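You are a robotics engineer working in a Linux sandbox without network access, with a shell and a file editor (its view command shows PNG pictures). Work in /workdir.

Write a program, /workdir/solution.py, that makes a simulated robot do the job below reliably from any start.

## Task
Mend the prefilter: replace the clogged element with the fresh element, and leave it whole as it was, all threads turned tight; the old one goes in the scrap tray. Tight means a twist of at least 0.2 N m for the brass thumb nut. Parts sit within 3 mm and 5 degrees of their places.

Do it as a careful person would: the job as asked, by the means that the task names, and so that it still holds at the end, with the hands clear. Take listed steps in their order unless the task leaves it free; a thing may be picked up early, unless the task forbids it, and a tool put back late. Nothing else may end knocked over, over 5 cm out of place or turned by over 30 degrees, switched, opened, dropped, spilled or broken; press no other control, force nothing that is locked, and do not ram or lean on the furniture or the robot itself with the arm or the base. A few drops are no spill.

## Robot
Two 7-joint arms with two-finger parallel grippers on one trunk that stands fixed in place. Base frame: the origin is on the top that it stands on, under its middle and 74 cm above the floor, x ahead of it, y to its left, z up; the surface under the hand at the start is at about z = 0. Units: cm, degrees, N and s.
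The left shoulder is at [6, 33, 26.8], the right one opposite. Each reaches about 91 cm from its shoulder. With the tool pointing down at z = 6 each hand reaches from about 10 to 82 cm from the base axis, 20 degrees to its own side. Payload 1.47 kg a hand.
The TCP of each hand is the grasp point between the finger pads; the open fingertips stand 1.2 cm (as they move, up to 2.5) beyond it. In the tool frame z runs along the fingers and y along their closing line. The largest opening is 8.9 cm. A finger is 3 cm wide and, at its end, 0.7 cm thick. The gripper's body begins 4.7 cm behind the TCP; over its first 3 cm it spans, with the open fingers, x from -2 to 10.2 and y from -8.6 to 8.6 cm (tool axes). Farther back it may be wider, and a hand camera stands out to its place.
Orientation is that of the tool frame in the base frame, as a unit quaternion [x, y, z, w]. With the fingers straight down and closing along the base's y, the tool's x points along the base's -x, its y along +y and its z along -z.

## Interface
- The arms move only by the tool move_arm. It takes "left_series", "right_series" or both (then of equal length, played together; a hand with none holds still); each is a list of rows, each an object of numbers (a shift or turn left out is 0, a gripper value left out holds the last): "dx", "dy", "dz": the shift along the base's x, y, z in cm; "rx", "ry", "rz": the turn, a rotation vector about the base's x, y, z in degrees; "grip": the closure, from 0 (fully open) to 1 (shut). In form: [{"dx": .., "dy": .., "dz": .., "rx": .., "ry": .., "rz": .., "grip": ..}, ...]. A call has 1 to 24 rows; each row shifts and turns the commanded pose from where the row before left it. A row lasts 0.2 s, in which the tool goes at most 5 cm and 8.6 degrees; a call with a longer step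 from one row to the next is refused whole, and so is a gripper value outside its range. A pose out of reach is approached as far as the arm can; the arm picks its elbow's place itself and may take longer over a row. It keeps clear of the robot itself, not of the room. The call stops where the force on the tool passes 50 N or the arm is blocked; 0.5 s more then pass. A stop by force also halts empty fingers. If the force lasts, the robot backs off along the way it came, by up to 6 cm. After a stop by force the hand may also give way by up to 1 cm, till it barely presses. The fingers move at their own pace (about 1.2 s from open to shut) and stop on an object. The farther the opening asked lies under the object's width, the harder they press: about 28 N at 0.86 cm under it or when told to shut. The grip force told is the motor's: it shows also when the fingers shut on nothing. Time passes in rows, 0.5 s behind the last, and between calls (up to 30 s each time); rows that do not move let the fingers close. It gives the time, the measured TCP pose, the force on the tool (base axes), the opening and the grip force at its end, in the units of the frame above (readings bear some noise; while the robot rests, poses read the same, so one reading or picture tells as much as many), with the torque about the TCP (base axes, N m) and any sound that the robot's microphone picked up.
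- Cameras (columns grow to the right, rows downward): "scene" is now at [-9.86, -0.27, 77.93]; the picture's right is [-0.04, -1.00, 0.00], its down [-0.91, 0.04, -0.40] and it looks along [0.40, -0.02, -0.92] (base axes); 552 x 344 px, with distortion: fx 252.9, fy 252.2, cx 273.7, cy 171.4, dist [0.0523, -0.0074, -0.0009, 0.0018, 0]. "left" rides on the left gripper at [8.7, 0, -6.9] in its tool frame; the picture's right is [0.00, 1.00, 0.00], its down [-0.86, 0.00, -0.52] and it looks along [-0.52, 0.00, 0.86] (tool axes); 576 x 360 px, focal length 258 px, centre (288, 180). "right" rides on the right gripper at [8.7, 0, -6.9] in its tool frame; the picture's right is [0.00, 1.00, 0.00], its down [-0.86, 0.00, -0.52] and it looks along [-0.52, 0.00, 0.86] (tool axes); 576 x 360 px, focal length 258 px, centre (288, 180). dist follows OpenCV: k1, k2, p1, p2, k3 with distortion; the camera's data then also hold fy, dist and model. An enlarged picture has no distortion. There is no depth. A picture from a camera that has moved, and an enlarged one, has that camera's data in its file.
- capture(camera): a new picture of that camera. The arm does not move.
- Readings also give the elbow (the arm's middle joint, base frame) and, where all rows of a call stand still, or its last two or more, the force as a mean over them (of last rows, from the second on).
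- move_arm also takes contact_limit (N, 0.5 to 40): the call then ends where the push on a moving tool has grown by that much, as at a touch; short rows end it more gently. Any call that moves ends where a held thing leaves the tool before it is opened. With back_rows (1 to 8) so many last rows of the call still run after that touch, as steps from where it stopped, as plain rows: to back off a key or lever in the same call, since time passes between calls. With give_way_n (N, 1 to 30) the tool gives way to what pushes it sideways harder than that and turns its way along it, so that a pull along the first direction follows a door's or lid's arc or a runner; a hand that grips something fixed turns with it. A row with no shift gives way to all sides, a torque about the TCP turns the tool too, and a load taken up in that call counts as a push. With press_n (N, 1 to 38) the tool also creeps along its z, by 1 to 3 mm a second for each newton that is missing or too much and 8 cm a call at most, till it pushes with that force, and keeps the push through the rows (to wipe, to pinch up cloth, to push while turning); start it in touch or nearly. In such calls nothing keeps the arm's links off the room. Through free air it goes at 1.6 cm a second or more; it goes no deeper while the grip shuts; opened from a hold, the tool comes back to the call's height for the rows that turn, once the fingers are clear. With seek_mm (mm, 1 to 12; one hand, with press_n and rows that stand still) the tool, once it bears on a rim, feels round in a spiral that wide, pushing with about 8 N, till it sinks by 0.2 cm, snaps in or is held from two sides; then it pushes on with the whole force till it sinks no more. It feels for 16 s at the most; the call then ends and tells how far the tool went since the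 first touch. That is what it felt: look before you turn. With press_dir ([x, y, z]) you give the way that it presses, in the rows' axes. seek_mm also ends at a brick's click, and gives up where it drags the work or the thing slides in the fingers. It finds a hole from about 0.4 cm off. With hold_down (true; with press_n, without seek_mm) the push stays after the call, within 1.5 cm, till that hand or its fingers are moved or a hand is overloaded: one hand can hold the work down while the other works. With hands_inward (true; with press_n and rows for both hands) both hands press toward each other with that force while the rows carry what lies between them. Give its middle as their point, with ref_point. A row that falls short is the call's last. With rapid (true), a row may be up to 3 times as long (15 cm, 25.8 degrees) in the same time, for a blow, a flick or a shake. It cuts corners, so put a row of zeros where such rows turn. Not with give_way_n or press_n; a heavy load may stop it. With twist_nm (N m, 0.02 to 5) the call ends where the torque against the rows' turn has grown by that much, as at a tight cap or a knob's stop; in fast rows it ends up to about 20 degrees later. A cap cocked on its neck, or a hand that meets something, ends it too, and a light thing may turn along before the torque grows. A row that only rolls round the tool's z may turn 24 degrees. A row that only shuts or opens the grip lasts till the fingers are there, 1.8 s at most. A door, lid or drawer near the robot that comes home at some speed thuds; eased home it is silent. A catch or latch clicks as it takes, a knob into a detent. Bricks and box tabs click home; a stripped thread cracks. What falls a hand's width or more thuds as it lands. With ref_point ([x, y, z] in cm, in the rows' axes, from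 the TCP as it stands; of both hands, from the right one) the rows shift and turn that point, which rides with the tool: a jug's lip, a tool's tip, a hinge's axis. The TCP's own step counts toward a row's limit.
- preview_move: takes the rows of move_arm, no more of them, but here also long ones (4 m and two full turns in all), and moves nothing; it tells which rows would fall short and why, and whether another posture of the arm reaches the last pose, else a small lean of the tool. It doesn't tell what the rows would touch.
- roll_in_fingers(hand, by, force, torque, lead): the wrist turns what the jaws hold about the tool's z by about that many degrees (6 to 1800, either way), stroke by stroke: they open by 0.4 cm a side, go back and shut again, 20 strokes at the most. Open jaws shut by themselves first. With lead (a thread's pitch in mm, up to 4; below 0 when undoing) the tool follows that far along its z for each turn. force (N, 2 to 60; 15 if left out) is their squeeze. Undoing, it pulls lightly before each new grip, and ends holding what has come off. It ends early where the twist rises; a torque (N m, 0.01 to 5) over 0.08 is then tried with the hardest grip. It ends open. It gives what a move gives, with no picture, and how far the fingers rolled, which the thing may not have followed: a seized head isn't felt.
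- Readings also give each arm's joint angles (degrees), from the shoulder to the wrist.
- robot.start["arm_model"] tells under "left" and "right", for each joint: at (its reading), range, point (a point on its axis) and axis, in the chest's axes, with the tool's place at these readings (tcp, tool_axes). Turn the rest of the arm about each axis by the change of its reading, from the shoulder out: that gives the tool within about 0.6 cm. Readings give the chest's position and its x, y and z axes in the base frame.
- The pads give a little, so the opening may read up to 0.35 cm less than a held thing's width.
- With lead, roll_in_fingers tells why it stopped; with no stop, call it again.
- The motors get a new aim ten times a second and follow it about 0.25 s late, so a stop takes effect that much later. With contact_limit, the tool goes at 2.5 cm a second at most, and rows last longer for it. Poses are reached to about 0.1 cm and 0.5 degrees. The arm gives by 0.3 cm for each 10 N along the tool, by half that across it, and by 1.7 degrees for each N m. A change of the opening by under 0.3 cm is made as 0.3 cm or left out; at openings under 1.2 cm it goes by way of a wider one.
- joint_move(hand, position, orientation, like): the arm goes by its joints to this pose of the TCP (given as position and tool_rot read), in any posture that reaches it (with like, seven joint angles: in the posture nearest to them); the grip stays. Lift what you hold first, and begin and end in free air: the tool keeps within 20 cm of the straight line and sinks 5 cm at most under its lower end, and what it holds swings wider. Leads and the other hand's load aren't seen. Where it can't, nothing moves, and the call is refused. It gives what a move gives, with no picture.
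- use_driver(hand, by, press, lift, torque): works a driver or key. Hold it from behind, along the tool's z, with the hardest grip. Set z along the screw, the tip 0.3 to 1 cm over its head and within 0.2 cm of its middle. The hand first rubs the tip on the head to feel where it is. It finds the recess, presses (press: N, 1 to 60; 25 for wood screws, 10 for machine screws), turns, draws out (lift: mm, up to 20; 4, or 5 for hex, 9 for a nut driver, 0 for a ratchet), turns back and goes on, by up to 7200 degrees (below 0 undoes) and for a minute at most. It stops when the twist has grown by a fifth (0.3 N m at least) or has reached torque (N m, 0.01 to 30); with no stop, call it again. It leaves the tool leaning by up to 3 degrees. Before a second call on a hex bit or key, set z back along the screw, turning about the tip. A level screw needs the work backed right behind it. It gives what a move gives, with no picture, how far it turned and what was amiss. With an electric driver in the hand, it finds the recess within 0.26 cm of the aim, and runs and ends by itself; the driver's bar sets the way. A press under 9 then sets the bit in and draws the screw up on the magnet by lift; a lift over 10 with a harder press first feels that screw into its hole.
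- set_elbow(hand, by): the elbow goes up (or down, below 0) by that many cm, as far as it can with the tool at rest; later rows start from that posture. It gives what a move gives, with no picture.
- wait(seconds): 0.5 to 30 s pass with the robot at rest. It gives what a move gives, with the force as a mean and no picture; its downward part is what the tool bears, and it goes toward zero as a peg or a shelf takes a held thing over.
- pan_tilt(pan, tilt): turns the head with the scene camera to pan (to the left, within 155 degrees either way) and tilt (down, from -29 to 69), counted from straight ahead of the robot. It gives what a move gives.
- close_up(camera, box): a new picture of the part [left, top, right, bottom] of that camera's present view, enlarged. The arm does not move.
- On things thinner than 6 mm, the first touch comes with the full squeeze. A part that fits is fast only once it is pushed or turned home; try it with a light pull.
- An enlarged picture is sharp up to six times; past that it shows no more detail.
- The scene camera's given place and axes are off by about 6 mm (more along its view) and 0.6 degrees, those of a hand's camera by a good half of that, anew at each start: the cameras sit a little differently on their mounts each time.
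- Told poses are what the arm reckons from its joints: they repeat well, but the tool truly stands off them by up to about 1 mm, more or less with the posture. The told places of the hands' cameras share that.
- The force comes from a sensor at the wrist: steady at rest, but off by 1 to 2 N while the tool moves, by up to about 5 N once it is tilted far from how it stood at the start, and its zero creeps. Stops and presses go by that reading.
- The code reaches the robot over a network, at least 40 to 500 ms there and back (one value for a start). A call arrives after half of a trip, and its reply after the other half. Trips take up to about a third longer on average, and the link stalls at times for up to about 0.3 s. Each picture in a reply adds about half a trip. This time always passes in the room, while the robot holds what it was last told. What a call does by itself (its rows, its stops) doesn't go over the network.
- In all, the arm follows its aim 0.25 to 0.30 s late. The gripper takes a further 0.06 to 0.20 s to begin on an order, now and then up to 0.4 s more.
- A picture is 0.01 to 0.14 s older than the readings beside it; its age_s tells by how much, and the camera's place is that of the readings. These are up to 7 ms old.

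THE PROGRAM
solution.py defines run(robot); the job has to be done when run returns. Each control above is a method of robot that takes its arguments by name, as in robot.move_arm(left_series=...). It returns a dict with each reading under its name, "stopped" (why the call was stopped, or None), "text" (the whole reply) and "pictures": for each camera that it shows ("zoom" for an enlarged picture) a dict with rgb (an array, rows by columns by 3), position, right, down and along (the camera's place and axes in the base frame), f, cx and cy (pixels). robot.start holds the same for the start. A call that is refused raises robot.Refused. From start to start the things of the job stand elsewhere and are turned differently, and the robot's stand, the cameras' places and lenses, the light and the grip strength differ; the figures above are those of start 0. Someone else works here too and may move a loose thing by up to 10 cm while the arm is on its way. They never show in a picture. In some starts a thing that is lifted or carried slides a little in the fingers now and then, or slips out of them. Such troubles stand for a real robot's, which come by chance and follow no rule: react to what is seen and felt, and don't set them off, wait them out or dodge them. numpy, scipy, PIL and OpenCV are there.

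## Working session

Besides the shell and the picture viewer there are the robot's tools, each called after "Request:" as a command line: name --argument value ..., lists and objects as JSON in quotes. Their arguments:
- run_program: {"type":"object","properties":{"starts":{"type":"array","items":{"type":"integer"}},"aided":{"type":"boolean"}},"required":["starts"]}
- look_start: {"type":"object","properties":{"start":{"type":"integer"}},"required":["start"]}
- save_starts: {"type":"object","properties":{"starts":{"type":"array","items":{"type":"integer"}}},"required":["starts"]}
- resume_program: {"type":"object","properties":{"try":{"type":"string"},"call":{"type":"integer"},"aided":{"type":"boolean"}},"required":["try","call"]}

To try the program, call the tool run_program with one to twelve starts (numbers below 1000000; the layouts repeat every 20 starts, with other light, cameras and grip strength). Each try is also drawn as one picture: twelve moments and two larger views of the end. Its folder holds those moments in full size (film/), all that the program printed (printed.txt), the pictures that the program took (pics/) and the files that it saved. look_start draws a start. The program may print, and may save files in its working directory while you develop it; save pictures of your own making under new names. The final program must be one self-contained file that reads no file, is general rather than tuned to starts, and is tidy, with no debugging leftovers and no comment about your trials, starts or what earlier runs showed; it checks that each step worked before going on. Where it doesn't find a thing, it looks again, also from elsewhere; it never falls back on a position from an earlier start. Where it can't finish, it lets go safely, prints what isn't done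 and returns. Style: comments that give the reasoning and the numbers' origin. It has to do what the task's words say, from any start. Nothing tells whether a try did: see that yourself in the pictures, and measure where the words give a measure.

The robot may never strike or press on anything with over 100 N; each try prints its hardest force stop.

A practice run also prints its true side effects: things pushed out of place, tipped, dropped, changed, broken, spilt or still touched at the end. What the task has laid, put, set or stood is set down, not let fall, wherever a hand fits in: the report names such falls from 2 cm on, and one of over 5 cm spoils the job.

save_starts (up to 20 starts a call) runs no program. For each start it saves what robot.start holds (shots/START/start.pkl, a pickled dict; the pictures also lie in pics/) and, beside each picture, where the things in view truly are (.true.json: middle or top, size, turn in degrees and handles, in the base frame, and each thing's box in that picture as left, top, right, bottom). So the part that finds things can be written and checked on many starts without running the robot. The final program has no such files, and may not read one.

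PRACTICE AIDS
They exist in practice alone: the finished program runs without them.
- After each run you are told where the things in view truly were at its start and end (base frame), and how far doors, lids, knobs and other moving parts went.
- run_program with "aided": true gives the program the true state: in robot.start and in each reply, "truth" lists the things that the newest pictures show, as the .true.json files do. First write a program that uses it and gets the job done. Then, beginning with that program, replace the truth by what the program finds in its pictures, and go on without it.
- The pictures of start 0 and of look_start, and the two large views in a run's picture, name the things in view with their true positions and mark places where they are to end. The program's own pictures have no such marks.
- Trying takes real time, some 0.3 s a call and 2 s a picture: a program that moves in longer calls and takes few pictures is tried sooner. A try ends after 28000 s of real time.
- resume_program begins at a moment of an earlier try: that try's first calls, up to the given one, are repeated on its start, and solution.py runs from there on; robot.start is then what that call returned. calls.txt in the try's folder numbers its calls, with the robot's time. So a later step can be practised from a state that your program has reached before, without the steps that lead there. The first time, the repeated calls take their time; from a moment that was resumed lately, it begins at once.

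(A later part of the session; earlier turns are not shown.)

```bash
cd /workdir && cat build.sh && wc -l dev/*.py && cat dev/a_head.py
```

```text
#!/bin/sh
cat dev/a_head.py dev/b_arm.py dev/c_see.py dev/d_table.py dev/e_job.py $1 dev/z_debug.py > solution.py; python3 -m py_compile solution.py
  153 dev/a_head.py
  115 dev/b_arm.py
  315 dev/c_see.py
   64 dev/d_table.py
  395 dev/e_job.py
   16 dev/p1.py
   64 dev/p2.py
   70 dev/z_debug.py
 1192 total
"""Replace the prefilter's clogged element with the fresh one.

The right hand does the work; the left arm is swung out of its way. Both thumb nuts come off, then the
cover, then the clogged element, which goes into the scrap tray; the fresh element, the cover and the
nuts go on in the opposite order. Every place is measured with the cameras. A part that was moved or has
slipped away is searched for, stood up again if it fell over, and the step is repeated.

Units are cm, degrees, N and N m, in the base frame. The hand's attitude is given as `phi`, the bearing of
its camera side (the fingers close across it), and `lean`, its turn about the closing line (camera side up).
"""
import copy
import itertools
import math
from typing import NamedTuple

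import cv2
import numpy as np
from scipy.optimize import least_squares
from scipy.spatial.transform import Rotation

# ---------------------------------------------------------------- the robot's and the parts' dimensions

OPEN = 8.88                 # the opening that the open fingers read
FINGER_TIP = 2.45           # how far nearly shut fingertips stand beyond the TCP
FINGER_HALF_WIDTH = 1.5
SHOULDER = {"left": np.array([6.0, 33.0]), "right": np.array([6.0, -33.0])}
WRIST_RANGE = 105.0         # rolled farther from outward than this, the arm starts to swing its elbow
STROKE = 161.0              # one swing of the wrist on a nut: seven rows of 23 degrees (24 are allowed)

STUD_SPAN = 9.6
STUD_TOP = 12.8
PITCH = 0.1
HOLE_RADIUS = 0.34          # between that of the nut's bore and that of the cover's holes
SOCKET_FLOOR = 4.0          # the element and the cover's bowl both stand on it
BAR_TOP = 11.4              # the top of the fitted cover, where the nuts sit
NUT_TOP = 13.2
CRUISE = 17.3               # at this height of the TCP the fingertips pass 1.6 cm over the nuts
TRAY_HALF = np.array([6.5, 5.0])
TRAY_RIM = 2.2
TRAY_FLOOR = 0.4


class Trouble(Exception):
    """A step did not go as planned, and can be tried again."""


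class Stuck(Exception):
    """The job cannot go on."""


def wrap(angle):
    return (angle + 180.0) % 360.0 - 180.0


def unit(angle):
    return np.array([math.cos(math.radians(angle)), math.sin(math.radians(angle))])


def bearing(vector):
    return math.degrees(math.atan2(vector[1], vector[0]))


def apart(a, b):
    return math.hypot(a[0] - b[0], a[1] - b[1])


def at(xy, z):
    return np.array([xy[0], xy[1], z], float)


def frame(pose):
    """The axes of a thing whose pose is (x, y, z of its middle, bearing of its tilt, tilt, roll)."""
    return Rotation.from_euler("zyz", pose[:2:-1], degrees=True).as_matrix()


class Part(NamedTuple):
    """A round piece of a thing between two heights on its axis; `half_length` draws it out along y."""
    radius: float
    low: float
    high: float
    colour: str
    soft: bool = False
    half_length: float = 0.0

    def rim(self, z, step):
        """Rows of point and tangent round the piece at the height z."""
        turn = np.linspace(0, 2 * np.pi, 2 * max(4, round(np.pi * self.radius / step)), endpoint=False) + 0.01
        x, y = np.cos(turn), np.sin(turn)
        rows = [np.c_[self.radius * x, self.radius * y + self.half_length * np.sign(y), z + 0 * x, -y, x, 0 * x]]
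        rows += [[(side * self.radius, along, z, 0, 1, 0)] for side in (-1, 1)
                 for along in np.arange(step / 2 - self.half_length, self.half_length, step)]
        return np.vstack(rows)

    def holds(self, points):
        across = np.hypot(points[..., 0], np.maximum(abs(points[..., 1]) - self.half_length, 0))
        return (across < self.radius - 0.03) & (points[..., 2] > self.low - 1e-3) & (points[..., 2] < self.high + 1e-3)


class Kind:
    """A kind of loose thing: its shape, how it can come to rest, and where it is gripped."""

    def __init__(self, parts, holes, rests, perches, above, waist, step):
        self.parts = parts
        self.rests = rests          # tilt: the height of its middle when it rests so
        self.perches = perches      # levels on the filter on which it can land
        self.above = above          # the TCP's height over its top in the grip from above
        self.waist = waist          # where on its axis it is gripped when it has fallen over
        self.step = step            # the spacing of the points on its edges
        self.head, self.body = parts[-1], max(parts, key=lambda p: p.high - p.low)
        self.height, self.round = self.head.high, not self.head.half_length
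        self.size = max(math.hypot(p.radius + p.half_length, self.height / 2) for p in parts)
        rims = {(p.radius, z): p.rim(z, step) for p in parts for z in (p.low, p.high)}
        bores = [Part(HOLE_RADIUS, z, z, "").rim(z, step) + [0, y, 0, 0, 0, 0] for y, z in holes]
        self.rims = np.vstack([*rims.values(), *bores])
        self.hulls = {p: np.vstack([p.rim(p.low, step), p.rim(p.high, step)])[:, :3] for p in parts}

    def placed(self, points, pose):
        return (np.asarray(points) - [0, 0, self.height / 2]) @ frame(pose).T + pose[:3]

    def contours(self, pose, eye):
        """Points on the edges that can be seen from `eye`, and the points 1 mm farther along them."""
        eye = (eye - pose[:3]) @ frame(pose) + [0, 0, self.height / 2]
        rows, away = [self.rims], math.hypot(eye[0], eye[1])
        for part, side in itertools.product(self.parts, (-1, 1)):
            if away > part.radius and not part.half_length:
                flank = part.radius * unit(bearing(eye) + side * math.degrees(math.acos(part.radius / away)))
                rows += [[(*flank, z, 0, 0, 1)] for z in np.arange(part.low + 0.15, part.high, self.step)]
        rows = np.vstack(rows)
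        rays = eye - rows[:, :3]
        rays /= np.linalg.norm(rays, axis=1, keepdims=True)
        probes = rows[:, None, :3] + rays[:, None] * np.geomspace(0.12, 7.0, 12)[:, None]
        rows = rows[~np.any([p.holds(probes).any(1) for p in self.parts if p.colour != "clear"], 0)]
        return self.placed(rows[:, :3], pose), self.placed(rows[:, :3] + 0.1 * rows[:, 3:], pose)


def element(colour):
    """A pleated cylinder with a blue foot ring. The pads take its upper 2.7 cm, well over the socket."""
    parts = [Part(1.6, 0.0, 0.6, "blue"), Part(1.6, 0.6, 4.6, colour, True), Part(1.58, 4.6, 5.0, colour, True)]
    return Kind(parts, [], {0: 2.5, 90: 1.6, 180: 2.5}, [SOCKET_FLOOR], above=-0.3, waist=2.8, step=0.45)


FRESH, CLOGGED = element("pale"), element("yellow")
# A knurled disc on a neck; it also rests at 50 degrees, on the edges of both. Gripped 0.95 cm over its
# top, the fingertips cover the disc and stay 0.3 cm over what the neck stands on.
NUT = Kind([Part(0.7, 0.0, 0.7, "yellow"), Part(1.29, 0.7, 1.8, "yellow")], [(0, 0.0), (0, 1.8)],
           {0: 0.9, 50: 1.1, 90: 1.3, 180: 0.9}, [BAR_TOP - 1.0], above=0.95, waist=1.25, step=0.3)
# A clear bowl under a flange and a bar with two holes. Gripped by the bar, the fingertips end at the flange;
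# gripped low on the bowl, the fingers stay clear of the bar.
COVER = Kind([Part(2.4, 0.0, 6.0, "clear", True), Part(2.4, 6.0, 6.3, "pale"), Part(1.4, 6.3, 7.4, "pale", False, 5.0)],
             [(y, z) for y in (-STUD_SPAN / 2, STUD_SPAN / 2) for z in (6.3, 7.4)],
             {0: 3.7, 90: 2.4, 180: 3.7}, [SOCKET_FLOOR, SOCKET_FLOOR + 2.5], above=1.3, waist=2.4, step=0.7)
```

```bash
cd /workdir && cat dev/c_see.py
```

```text
# ---------------------------------------------------------------- seeing

class View:
    """One picture with the camera that took it."""

    def __init__(self, picture):
        self.rgb = np.asarray(picture["rgb"], np.float32)
        self.origin = np.array(picture["position"], float)
        self.axes = np.array([picture[k] for k in ("right", "down", "along")], float)
        self.focus = np.array([picture["f"], picture.get("fy") or picture["f"]])
        self.centre = np.array([picture["cx"], picture["cy"]])
        self.dist = picture.get("dist")
        # The green table is the reference for all colours, which takes the camera's cast out.
        green, blue = tints(self.rgb[::4, ::4])
        table = green > 0.1
        self.table_tints = (np.median(green[table]), np.median(blue[table])) if table.mean() > 0.1 else (0.22, -0.11)

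    def placed(self, origin, axes):
        view = copy.copy(self)
        view.origin, view.axes = origin, axes
        return view

    def pixels(self, points):
        local = (np.asarray(points, float) - self.origin) @ self.axes.T
        depth = np.maximum(local[..., 2], 1e-3)
        x, y = local[..., 0] / depth, local[..., 1] / depth
        if self.dist is not None:
            k1, k2, p1, p2, k3 = self.dist
            r2 = np.minimum(x * x + y * y, 3.0)
            gain = 1 + r2 * (k1 + r2 * (k2 + r2 * k3))
            x, y = (x * gain + 2 * p1 * x * y + p2 * (r2 + 2 * x * x),
                    y * gain + 2 * p2 * x * y + p1 * (r2 + 2 * y * y))
        return np.stack([x, y], -1) * self.focus + self.centre

    def shows(self, points, margin=0):
        uv = self.pixels(points)
        return ((uv >= margin) & (uv <= np.array(self.rgb.shape[1::-1]) - 1 - margin)).all(-1)

    def colours(self, points):
        uv = self.pixels(points).astype(np.float32)
        return cv2.remap(self.rgb, uv[..., 0], uv[..., 1], cv2.INTER_LINEAR, borderMode=cv2.BORDER_REPLICATE)

    def plan(self, xy, z, half, cell):
        """A square grid of points at the height z, and the colours seen there."""
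        steps = np.arange(-half, half + cell / 2, cell)
        x, y = np.meshgrid(xy[0] + steps, xy[1] + steps, indexing="ij")
        points = np.stack([x, y, np.full_like(x, z)], -1)
        return points, self.colours(points)

    def cast(self, points, z):
        """Where the lines of sight through these points meet the level z."""
        ray = np.asarray(points, float) - self.origin
        return (self.origin + ray * (z - self.origin[2]) / ray[..., 2:])[..., :2]


def circle(xy, z, radii, count):
    """Points on concentric level circles, as an array of angles by radii by 3."""
    turn = np.linspace(0, 2 * np.pi, count, endpoint=False)[:, None]
    radii = np.atleast_1d(radii)[None]
    x, y = xy[0] + radii * np.cos(turn), xy[1] + radii * np.sin(turn)
    return np.stack([x, y, np.full_like(x, z)], -1)


def tints(colours):
    """Green over red and blue over green, as logarithms: they hardly change with the light."""
    log = np.log(np.asarray(colours) + 8.0)
    return log[..., 1] - log[..., 0], log[..., 2] - log[..., 1]


def colour_maps(colours, table_tints):
    """How surely each cell has each of the parts' colours, from 0 to 1.

    Against the table's tints, white and bare metal lie near (-0.25, 0), brass and the clogged element near
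    (-0.45, -0.7), the blue ring near (0.1, 0.5) and the red tray near (-1.1, 0); the limits lie between them.
    """
    def beyond(value, blur):
        return np.clip(0.5 + value / blur, 0, 1).astype(np.float32)

    green, blue = (tint - table for tint, table in zip(tints(colours), table_tints))
    glare = beyond(colours[..., :2].min(-1) - 235, 20)  # a highlight washes out any colour
    return {"yellow": np.maximum(beyond(-0.25 - blue, 0.15) * beyond(green + 0.9, 0.2), glare),
            "pale": np.maximum(beyond(-0.12 - green, 0.1) * beyond(green + 0.6, 0.2) * beyond(blue + 0.3, 0.15), glare),
            "blue": beyond(blue - 0.2, 0.15)}


class Plan:
    """A picture redrawn as seen from above at one height, to match edges and colours on."""

    def __init__(self, view, xy, z, half, cell):
        self.view, self.z, self.cell, self.facings = view, z, cell, {}
        self.points, colours = view.plan(xy, z, half, cell)
        seen = view.shows(self.points)
        gx, gy = np.gradient(cv2.GaussianBlur(np.log(colours + 20.0), (0, 0), 0.9), axis=(0, 1))
        self.moments = np.dstack([(a * b).sum(-1) * seen for a, b in ((gx, gx), (gy, gy), (gx, gy))])
        self.maps = {name: share * seen for name, share in colour_maps(colours, view.table_tints).items()}

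    def cells(self, xy):
        """Plan points as (column, row), the order in which OpenCV takes them."""
        return ((xy - self.points[0, 0, :2]) / self.cell)[..., ::-1].astype(np.float32)

    @staticmethod
    def clarity(moments, normal):
        """How clear an edge with this normal is: one half at a change of 4 % a cell, none if 34 degrees askew."""
        xx, yy, cross = np.moveaxis(moments, -1, 0)
        c, s = np.float32(np.cos(np.radians(normal))), np.float32(np.sin(np.radians(normal)))
        across = xx * c * c + yy * s * s + 2 * cross * c * s
        edge = np.maximum(np.sqrt(np.maximum(across, 0)) - 1.5 * np.sqrt(np.maximum(xx + yy - across, 0)), 0)
        return edge / (edge + 0.04)

    def votes(self, points, normals, weights, reach):
        """The weighted clarity of an outline for each shift of up to `reach` cells."""
        size = 2 * reach + 1
        votes = np.zeros((size, size), np.float32)
        for cell, normal, weight in zip(self.cells(points).tolist(), normals, weights):
            normal = 5 * round(normal / 5) % 180
            if normal not in self.facings:
                self.facings[normal] = self.clarity(self.moments, normal)
            votes += np.float32(weight) * cv2.getRectSubPix(self.facings[normal], (size, size), cell)
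        return votes

    def outline(self, kind, pose):
        """A thing's edges as points, normals and weights. Ten dummy points favour poses that explain more."""
        here, ahead = (self.view.cast(p, self.z) for p in kind.contours(pose, self.view.origin))
        lengths = 10 * np.linalg.norm(ahead - here, axis=1)
        return here, np.degrees(np.arctan2(*(ahead - here).T[::-1])) + 90, lengths / (lengths.sum() + 10)

    def stencils(self, kind, pose):
        """Weights for each colour's map: for it inside the thing's silhouette, against it in a band around."""
        labels = np.zeros(self.points.shape[:2], np.uint8)
        hulls = [(kind.placed(hull, pose), k + 1) for k, hull in enumerate(kind.hulls.values())]
        for hull, label in sorted(hulls, key=lambda h: -np.linalg.norm(h[0].mean(0) - self.view.origin)):
            corners = np.int32(8 * self.cells(self.view.cast(hull, self.z)))
            cv2.fillConvexPoly(labels, cv2.convexHull(corners), label, shift=3)
        band = (cv2.dilate(labels, cv2.getStructuringElement(cv2.MORPH_ELLIPSE, (7, 7))) > 0) & (labels == 0)
        stencils = {}
        for k, part in enumerate(kind.parts):
            if part.colour != "clear":  # the thin ring counts threefold: only it tells an element's ends apart
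                stencils[part.colour] = stencils.get(part.colour, 0) + (labels == k + 1) * (1 + 2.0 * (part.colour == "blue"))
        area = max(sum(s.sum() for s in stencils.values()), 1)
        return {colour: np.float32(s / area - 0.5 * band / max(band.sum(), 1)) for colour, s in stencils.items()}

    def score(self, kind, pose):
        """How well a thing in this pose explains the picture, from 0 to 1: half by edges, half by colours."""
        points, normals, weights = self.outline(kind, pose)
        moments = cv2.remap(self.moments, self.cells(points)[None], None, cv2.INTER_LINEAR)[0]
        fill = sum((self.maps[colour] * s).sum() for colour, s in self.stencils(kind, pose).items())
        return float(self.clarity(moments, normals) @ weights + fill) / 2

    def sweep(self, kind, pose, half):
        """The best score of this pose when shifted by up to `half`, and the pose so shifted."""
        n = round(half / self.cell)
        votes = self.votes(*self.outline(kind, pose), n)
        for colour, stencil in self.stencils(kind, pose).items():
            votes += cv2.matchTemplate(self.maps[colour], stencil[n:-n, n:-n], cv2.TM_CCORR)
        best = np.unravel_index(votes.argmax(), votes.shape)
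        return float(votes[best]) / 2, pose + np.r_[(np.array(best) - n) * self.cell, 0, 0, 0, 0]


def guess_poses(view, kind, xy, half, floor):
    """Scored poses of a thing that rests on this level within `half` of xy, the best first."""
    # The outline changes with the direction of view, so it is drawn anew for tiles some 25 degrees wide.
    count = math.ceil(half / (0.22 * (view.origin[2] - floor)))
    tile, found = half / count, []
    for shift, (tilt, z) in itertools.product(itertools.product(range(1 - count, count, 2), repeat=2), kind.rests.items()):
        middle = np.asarray(xy)[:2] + tile * np.array(shift)
        plan = Plan(view, middle, floor + z, tile + 1.4 * kind.size, kind.step / 3)
        if plan.maps[kind.head.colour].sum() * plan.cell ** 2 < 2.0:  # less than half a nut's face
            continue
        turns = 360 if tilt % 180 else 1 if kind.round else 180
        tried = [plan.sweep(kind, np.array([*middle, floor + z, angle, tilt, 0.0]), tile)
                 for angle in np.arange(0, turns, min(15, 35 / kind.size))]  # the far end moves 0.6 cm a step
        kept = []
        for score, pose in sorted(tried, key=lambda t: -t[0]):
            if all(apart(pose, other) > 1.5 or abs(wrap(pose[3] - other[3])) > 40 for _, other in kept):
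                kept.append((score, pose))
        found += kept[:3]
    return sorted(found, key=lambda f: -f[0])


def refine_pose(views, kind, pose):
    """Fit a guess from the first view to all views; they also tell its height. Gives score and pose."""
    plans = [Plan(view, pose, pose[2], 3.0 + 1.4 * kind.size, kind.step / 3) for view in views]
    rest = pose[4]

    def score(p):  # a thing is more likely to rest as it does on a flat top
        return np.mean([plan.score(kind, p) for plan in plans]) - 0.001 * abs(p[4] - rest)

    sight = np.r_[(views[0].origin - pose[:3]) / (views[0].origin[2] - pose[2]), 0, 0, 0]
    pose = max((pose + rise * sight for rise in np.arange(-0.25, 2.6, 0.25)), key=score)
    best, turn = score(pose), math.degrees(1 / kind.size)
    moves = [sight, *np.diag([1, 1, 1, turn, turn, turn])[:6 if rest == 90 and not kind.round else 5]]
    for step in (0.3, 0.15, 0.07):
        for _ in range(6):
            before = best
            for move, sign in itertools.product(moves, (step, -step)):
                trial = score(pose + sign * move)
                if trial > best + 1e-4:
                    best, pose = trial, pose + sign * move
            if best == before:
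                break
    return best, pose


class Disc(NamedTuple):
    xy: np.ndarray
    score: float
    yellow: bool


def fit_disc(view, xy, z, radius):
    """Refine a disc on its rim; gives its middle, its radius and the share of the rim that agrees."""
    xy, size = np.array(xy, float), radius
    for window in (0.18, 0.08):
        points = circle(xy, z, size * (1 + np.linspace(-window, window, 41)), 90)
        colours = cv2.GaussianBlur(view.colours(points), (0, 0), sigmaX=0.2 / window, sigmaY=0.6)
        slope = np.linalg.norm(np.gradient(colours, axis=1), axis=-1)
        # The innermost strong edge on each spoke is the face's rim; those farther out belong to the flank.
        crest = (slope[:, 1:-1] >= slope[:, :-2]) & (slope[:, 1:-1] > slope[:, 2:])
        crest &= slope[:, 1:-1] > 0.45 * slope.max(1, keepdims=True)
        index = crest.argmax(1) + 1
        good = crest.any(1) & (slope[np.arange(90), index] > 6 * window)
        if good.sum() < 20:
            return xy, size, 0.0
        rim = points[np.arange(90), index, :2][good]
        fit = least_squares(lambda p: np.linalg.norm(rim - p[:2], axis=1) - p[2], [*xy, size],
                            loss="cauchy", f_scale=0.015 * radius)
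        xy, size = fit.x[:2], fit.x[2]
    return xy, size, float((abs(fit.fun) < 0.035 * radius).sum() / 90)


def find_discs(view, xy, half, z, radius, share=0.62, tolerance=0.12):
    """Level discs of this radius and height within `half` of xy, of whose rim `share` is seen; clearest first."""
    xy, cell = np.asarray(xy)[:2], radius / 10
    reach, normals = round(half / cell), range(0, 360, 10)
    plan = Plan(view, xy, z, (reach + 13) * cell, cell)
    votes = plan.votes(np.array([xy + radius * unit(a) for a in normals]), normals, [1 / 36] * 36, reach)
    peaks = np.argwhere((votes > share) & (votes >= cv2.dilate(votes, np.ones((7, 7)))))
    discs = []
    for peak in sorted(peaks, key=lambda p: -votes[tuple(p)])[:8]:
        middle, size, seen = fit_disc(view, xy + (peak - reach) * cell, z, radius)
        face = np.median(view.colours(circle(middle, z, [0.5 * size, 0.7 * size], 24)).reshape(-1, 3), 0)
        if seen >= 0.8 * share and abs(size / radius - 1) < tolerance and all(apart(middle, d.xy) > radius for d in discs):
            discs.append(Disc(middle, float(votes[tuple(peak)]) * seen, bool(tints(face)[1] < -0.35)))
    return sorted(discs, key=lambda d: -d.score)


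def find_tray(view, xy, half):
    """Middle and bearing of the red patch, if it has the whole tray's size."""
    points, colours = view.plan(xy, TRAY_RIM - 0.2, half, 0.2)
    green, blue = tints(cv2.GaussianBlur(colours, (0, 0), 1.0))
    red = ((green < -0.5) & (blue > -0.4) & view.shows(points)).astype(np.uint8)
    count, labels = cv2.connectedComponents(red)
    for label in range(1, count):
        middle, size, angle = cv2.minAreaRect(points[labels == label][:, :2].astype(np.float32))
        if np.allclose(sorted(size, reverse=True), 2 * TRAY_HALF, atol=1.5):
            return np.array(middle), angle + 90 * (size[1] > size[0])
    return None


class Eyes:
    """The head camera and the working hand's camera, with their mounting errors taken out."""

    def __init__(self, robot, hand):
        self.robot, self.hand = robot, hand
        self.lens = View(robot.start["pictures"][hand.side])
        back = hand.rot.inv()
        self.seat = back.apply(self.lens.origin - hand.pos), back.apply(self.lens.axes)
        self.mount, self.head_shift = np.zeros(6), np.zeros(3)

    def camera_pose(self, pos, rot, mount=None):
        """The hand camera's place and axes; `mount` is its shift and turn from the seat it is told to have."""
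        mount = self.mount if mount is None else mount
        return (pos + rot.apply(self.seat[0] + mount[:3]),
                (rot * Rotation.from_rotvec(mount[3:], degrees=True)).apply(self.seat[1]))

    def picture(self, camera, wide, point, reach):
        """A picture of `reach` cm round a point, enlarged by no more than the six times that stay sharp."""
        height, width = wide.rgb.shape[:2]
        half = max(wide.focus[1] * reach / max((point - wide.origin) @ wide.axes[2], 1.0), height / 11.5)
        if half >= height / 2:
            return View(self.robot.capture(camera=camera)["pictures"][camera])
        half = np.array([half * width / height, half])
        middle = np.clip(wide.pixels(point), half, [width, height] - half)
        box = [int(round(v)) for v in (*(middle - half), *(middle + half))]
        return View(self.robot.close_up(camera=camera, box=box)["pictures"]["zoom"])

    def look(self, point=(0, 0, 0), reach=math.inf):
        pose = self.camera_pose(self.hand.pos, self.hand.rot)
        return self.picture(self.hand.side, self.lens.placed(*pose), point, reach).placed(*pose)

    def overview(self, point=None, reach=None):
        view = View(self.robot.capture(camera="scene")["pictures"]["scene"])
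        if point is not None:
            view = self.picture("scene", view, point, reach)
        return view.placed(view.origin + self.head_shift, view.axes)

    def calibrate(self, sightings, studs):
        """Fit the mount and both studs to sightings of the nuts; gives the studs and the median miss.

        A mounting error turns with the wrist and the studs do not, so sightings at different rolls part them.
        """
        def misses(p):
            for index, pos, rot, ray in sightings:
                origin, axes = self.camera_pose(pos, rot, p[4:])
                line = ray @ axes
                yield (origin + line * (NUT_TOP - origin[2]) / line[2])[:2] - p[2 * index:2 * index + 2]

        def misfit(p):  # the mount is off by some 0.4 cm and degrees; arcsinh softens a bad sighting
            return np.concatenate([p[4:] / 0.4, *(3 * np.arcsinh(miss / 0.06) for miss in misses(p))])

        fit = least_squares(misfit, np.r_[studs[0], studs[1], self.mount]).x
        self.mount = fit[4:]
        return [fit[:2], fit[2:4]], float(np.median([np.linalg.norm(miss) for miss in misses(fit)]))
```

```bash
cd /workdir && cat dev/b_arm.py dev/z_debug.py; grep -n "def attitude" -A32 old/dev_v1/a_head.py; grep -n "def closure" -A8 old/dev_v1/a_head.py; grep -n "^DOWN" old/dev_v1/a_head.py
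```

```text
class Hand:
    def __init__(self, robot, side):
        self.robot, self.side, self.now = robot, side, robot.start
        self.aim, self.aim_rot = self.pos, self.rot

    def read(self, key):
        return np.array(self.now[f"{self.side}_{key}"], float)

    pos = property(lambda self: self.read("position"))
    rot = property(lambda self: Rotation.from_quat(self.read("tool_rot")))
    force = property(lambda self: self.read("wrist_force"))
    width = property(lambda self: float(self.read("gripper_width")))
    joints = property(lambda self: self.read("joint angles"))

    def outward(self, xy):
        return bearing(np.asarray(xy)[:2] - SHOULDER[self.side])

    @property
    def phi(self):
        roll = self.joints[6] * (1 if self.side == "left" else -1)
        rough = self.outward(self.pos) + roll
        return rough + wrap(bearing(self.aim_rot.apply([0, 1, 0])) + 90.0 - rough)

    @property
    def lean(self):
        return math.degrees(math.asin(np.clip(self.aim_rot.apply([1, 0, 0])[2], -1, 1)))

    def call(self, name, **args):
        self.now = getattr(self.robot, name)(**args)
        return self.now

    def play(self, rows, **options):
        for first in range(0, len(rows), 24):
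            part = rows[first:first + 24]
            self.call("move_arm", **{f"{self.side}_series": part}, **options)
            for row in part:
                self.aim = self.aim + [row.get(k, 0.0) for k in ("dx", "dy", "dz")]
                turn = [row.get(k, 0.0) for k in ("rx", "ry", "rz")]
                self.aim_rot = Rotation.from_rotvec(turn, degrees=True) * self.aim_rot
            self.resync()
            if self.now["stopped"]:
                break
        return self.now["stopped"]

    def resync(self):
        give = 0.08 + 0.035 * np.linalg.norm(self.force) * (not self.now["stopped"])
        self.aim = np.clip(self.aim, self.pos - give, self.pos + give)
        off = (self.aim_rot * self.rot.inv()).as_rotvec(degrees=True)
        off = np.where(abs(off) > 1.0, 0.0, np.clip(off, -0.4, 0.4))
        self.aim_rot = Rotation.from_rotvec(off, degrees=True) * self.rot

    def rows(self, waypoints, step=4.0, turn=7.5):
        rows, start, last = [], (self.aim, self.phi, self.lean), self.aim_rot
        for goal in waypoints:
            shift, dphi, dlean = (b - a for a, b in zip(start, goal))
            count = max(1, math.ceil(np.linalg.norm(shift) / step), math.ceil(math.hypot(dphi, dlean) / turn))
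            for k in range(1, count + 1):
                rot = attitude(start[1] + dphi * k / count, start[2] + dlean * k / count)
                rows.append(as_row(shift / count, rot * last.inv()))
                last = rot
            start = goal
        return rows

    def move(self, pos=None, phi=None, lean=0.0, step=4.0, opening=None, **options):
        pos = self.aim.copy() if pos is None else np.asarray(pos, float)
        rows = self.rows([(pos, self.phi if phi is None else phi, lean)], step)
        if opening is not None:
            rows[0]["grip"] = closure(opening)
        stopped = self.play(rows, **options)
        if stopped or np.linalg.norm(self.pos - pos) > 0.6:
            raise Trouble(stopped or "a pose is out of reach")

    def settle(self, pos, phi):
        for _ in range(4):
            shift, turn = pos - self.pos, attitude(phi) * self.rot.inv()
            LOG("    settle", shift, math.degrees(turn.magnitude()))
            if apart(pos, self.pos) < 0.035 and math.degrees(turn.magnitude()) < 0.3:
                return
            self.play([as_row(shift, turn)])

    def feel_to(self, z, limit=4.0, step=0.2):
        count = max(1, math.ceil(abs(z - self.aim[2]) / step))
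        return self.play([{"dz": float(z - self.aim[2]) / count}] * count, contact_limit=limit)

    def grip(self, opening):
        self.play([{"grip": closure(opening)}])

    def reaches(self, waypoints):
        rows = self.rows(waypoints, 8.0, 25.0)
        return "every row is in reach" in self.robot.preview_move(**{f"{self.side}_series": rows})["text"]

    def upright_posture(self, pos, phi):
        upper, fore = 29.77, 35.2
        out, up = np.linalg.norm(pos[:2] - SHOULDER[self.side]) - 7.6, pos[2] - 2.1
        span, line = math.hypot(out, up), math.degrees(math.atan2(out, up))
        corner = lambda a, b: math.degrees(math.acos(np.clip((a * a + span * span - b * b) / (2 * a * span), -1, 1)))
        shoulder = line - corner(upper, fore) - 10.16
        elbow = line + corner(fore, upper) + 12.7 - shoulder
        mirror = -1 if self.side == "left" else 1
        azimuth = self.outward(pos)
        return [mirror * azimuth, shoulder, 0.0, elbow, 0.0, 180 - shoulder - elbow, mirror * wrap(azimuth - phi)]

    def repose(self, pos, phi):
        pos = np.asarray(pos, float)
        self.call("joint_move", hand=self.side, position=pos.tolist(),
                  orientation=attitude(phi).as_quat().tolist(), like=self.upright_posture(pos, phi))
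        self.aim, self.aim_rot = pos, attitude(phi)
        self.resync()


def as_row(shift, turn):
    values = [*shift, *turn.as_rotvec(degrees=True)]
    return dict(zip(("dx", "dy", "dz", "rx", "ry", "rz"), map(float, values)))




# ======== development only ========
import pickle
np.set_printoptions(suppress=True, precision=2, linewidth=220)
_LOG, _DATA, _STATE = [], [], {"calls": 0, "truth": {}, "time": 0}
def _fmt(a):
    if isinstance(a, (float, np.floating)): return f"{a:.2f}"
    if isinstance(a, np.ndarray): return "[" + " ".join(_fmt(float(x)) for x in a.ravel()) + "]"
    if isinstance(a, (list, tuple)): return "(" + " ".join(_fmt(x) for x in a) + ")"
    return str(a)[:600]
def LOG(*a):
    _LOG.append(f"{_STATE['calls']:4d} {_STATE['time']:6.1f} " + " ".join(_fmt(x) for x in a))
def MARK(t): LOG("MARK", t)
def TRUE(name, xy):
    r = _STATE["robot"].capture(camera="right")
    c = [t for t in r.get("truth", []) if name in t["name"] and "centre" in t]
    if not c: return None
    t = min(c, key=lambda t: apart(t["centre"], xy)); return (t["centre"], t["yaw"], t["tilt"])
def HELD(job):
    h, t = job.hand, job.load
    c = [x for x in _STATE["truth"] if t.name.split()[0] in x["name"] and "centre" in x]
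    if not c: return None
    x = min(c, key=lambda x: np.linalg.norm(x["centre"] - h.pos))
    return ("true", h.rot.inv().apply(x["centre"] - h.pos), x["tilt"])
def TOLERANCE(job, aim, z, start, phi):
    h = job.hand
    if abs(job.robot.start["left_position"][0] - 38.66) > 0.02 or job.load.name == "nut 2": return
    out = []
    for d in (0.1, 0.16, 0.22, 0.3, 0.4):
        for a in (0, 90):
            p = at(aim + d * unit(phi + a), z + start)
            h.move(p); h.settle(p, phi)
            h.feel_to(z - 0.4, 5.0); out.append((d, a, h.pos[2] - z, round(float(np.hypot(*h.force[:2])), 1)))
            h.feel_to(z + start, 15.0, 0.4)
        if out[-1][2] > 1 and out[-2][2] > 1: break
    LOG("TOL", job.load.name, *out); job.in_hand()
    h.move(at(aim, z + start)); h.settle(at(aim, z + start), phi)
class _Spy:
    def __init__(self, robot): self._r, self.start, self.Refused = robot, robot.start, robot.Refused; self._last = robot.start
    def __getattr__(self, name):
        def f(**k):
            _STATE["calls"] += 1
            r = getattr(self._r, name)(**k)
            _STATE["time"] = r.get("time", _STATE["time"])
            if "right_position" in r: self._last = r
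            if name in ("capture", "close_up"):
                _STATE["truth"] = r.get("truth", [])
                for cam, p in r["pictures"].items():
                    q = dict(p); q["rgb"] = cv2.imencode(".jpg", p["rgb"][..., ::-1], [cv2.IMWRITE_JPEG_QUALITY, 97, cv2.IMWRITE_JPEG_SAMPLING_FACTOR, cv2.IMWRITE_JPEG_SAMPLING_FACTOR_444])[1]
                    _DATA.append((_STATE["calls"], k["camera"] + ("zoom" if cam == "zoom" else ""), q, self._last["right_position"], self._last["right_tool_rot"], _STATE["truth"], self._last["right_gripper_width"]))
            elif name != "preview_move":
                e = [l for l in r["text"].split("\n") if not l.startswith(("left", "right_", "right joints", "chest", "head", "time")) or "out of reach" in l]
                e = [l for l in e if "as was asked" not in l and "amount asked" not in l]
                if e: LOG("   !", name, " | ".join(l[:130] for l in e))
            return r
        return f
_run = run
def run(robot):
    import traceback
    spy = _STATE["robot"] = _Spy(robot)
    try:
        _run(spy)
    except Exception:
        LOG(traceback.format_exc()[-600:].replace("\n", " / ")); print(traceback.format_exc()[-100:])
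        try:
            spy.wait(seconds=1); LOG("end", [(t["name"], t["centre"], t["tilt"]) for t in spy.capture(camera="right").get("truth", []) if "centre" in t]); spy.capture(camera="scene")
        except Exception: pass
    open("log.txt", "w").write("\n".join(_LOG) + "\n")
    pickle.dump(_DATA, open("data.pkl", "wb"))
65:def attitude(phi, lean=0.0):
66-    return Rotation.from_euler("yz", [lean, phi - 180.0], degrees=True) * DOWN
67-
68-
69-def closure(opening):
70-    return float(np.clip(1.0 - opening / OPEN, 0.0, 1.0))
71-
72-
69:def closure(opening):
70-    return float(np.clip(1.0 - opening / OPEN, 0.0, 1.0))
71-
72-
12:DOWN = Rotation.from_quat([0, 1, 0, 0])
```

```bash
cd /workdir && cat dev/d_table.py
```

```text
class Block(NamedTuple):
    """An upright prism with a rounded rectangle for its plan."""
    xy: np.ndarray
    top: float
    radius: float = 0.0
    half: tuple = (0.0, 0.0)
    angle: float = 0.0

    def gap(self, points):
        offset = points[..., :2] - self.xy
        over = abs(np.stack([offset @ unit(self.angle), offset @ unit(self.angle + 90)], -1)) - self.half
        beside = np.linalg.norm(np.maximum(over, 0), axis=-1) + np.minimum(over.max(-1), 0) - self.radius
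        return np.maximum(beside, 2 * (points[..., 2] - self.top))

    def outline(self):
        along, across = unit(self.angle), unit(self.angle + 90)
        return np.array([self.xy + a * self.half[0] * along + b * self.half[1] * across + self.radius * unit(turn)
                         for a in (-1, 0, 1) for b in (-1, 1) for turn in range(0, 360, 45)])


def hand_points(pos, phi, opening, lean=0.0):
    """Points on the hand's outside, in the base frame."""
    half = opening / 2
    rings = [(2.5, 1.3, half), (2.5, 1.3, half + 0.8), (0.5, 1.3, half + 1.0), (-1.5, 1.5, half + 2.6),
             (-3.2, 1.8, half + 4.0), (-4.7, 2.0, max(half + 4.2, 6.5)), (-7.7, 3.8, 4.5)]
    points = [(a * x, b * y, z) for z, x, y in rings for a in (-1, 0, 1) for b in (-1, 1)]
    points += [(x, y, -4.7) for x in (-2, 0, 2, 4, 6, 8, 10.2) for y in (-2.5, 0, 2.5)]
    points += [(x, y, -4.7) for x in (-2, 2) for y in (-4.5, 4.5)] + [(-3.8, 0, -7.7), (11, 0, -8.5)]
    return pos + attitude(phi, lean).apply(points)


class Table:
    """What stands on the table, to keep the hand and its load clear of it."""

    CELL, MIDDLE, HALF = 0.5, np.array([28.0, 6.0]), 36.0

    def __init__(self):
        self.blocks = {"mast": Block(np.zeros(2), 80.0, 1.5, (2.5, 2.0)), "foot": Block(np.zeros(2), 3.0, 5.5),
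                       "left": Block(SHOULDER["left"], 40.0, 7.0), "right": Block(SHOULDER["right"], 40.0, 7.0)}
        self.distance = None

    def map_the_rest(self, view):
        points, colours = view.plan(self.MIDDLE, 0.0, self.HALF, self.CELL)
        green = tints(cv2.GaussianBlur(colours, (0, 0), 0.8))[0]
        taken = (green < np.percentile(green, 75) - 0.19).astype(np.uint8)
        for block in self.blocks.values():
            shadow = np.vstack([view.cast([at(p, z) for p in block.outline()], 0.0) for z in (0, min(block.top, 25))])
            hull = cv2.convexHull(np.int32((shadow - points[0, 0, :2])[:, ::-1] / self.CELL + 0.5))
            cv2.fillConvexPoly(taken, hull, 0)
            cv2.polylines(taken, [hull], True, 0, 5)
        taken = cv2.morphologyEx(taken, cv2.MORPH_OPEN, np.ones((3, 3), np.uint8))
        taken[[0, -1]], taken[:, [0, -1]] = 1, 1
        outside, inside = (cv2.distanceTransform(m, cv2.DIST_L2, 5) for m in (1 - taken, taken))
        self.distance = (outside - inside) * self.CELL

    def room(self, points, but=()):
        """The least gap between these points and anything but the things named."""
        cells = (points[:, :2] - self.MIDDLE + self.HALF) / self.CELL + 0.5
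        rows, columns = np.clip(cells.astype(int), 0, len(self.distance) - 1).T
        gaps = [np.maximum(self.distance[rows, columns] + 0.3 * points[:, 2], points[:, 2] - 27.0)]
        gaps += [block.gap(points) for name, block in self.blocks.items() if name not in but]
        return float(np.min(gaps))
```

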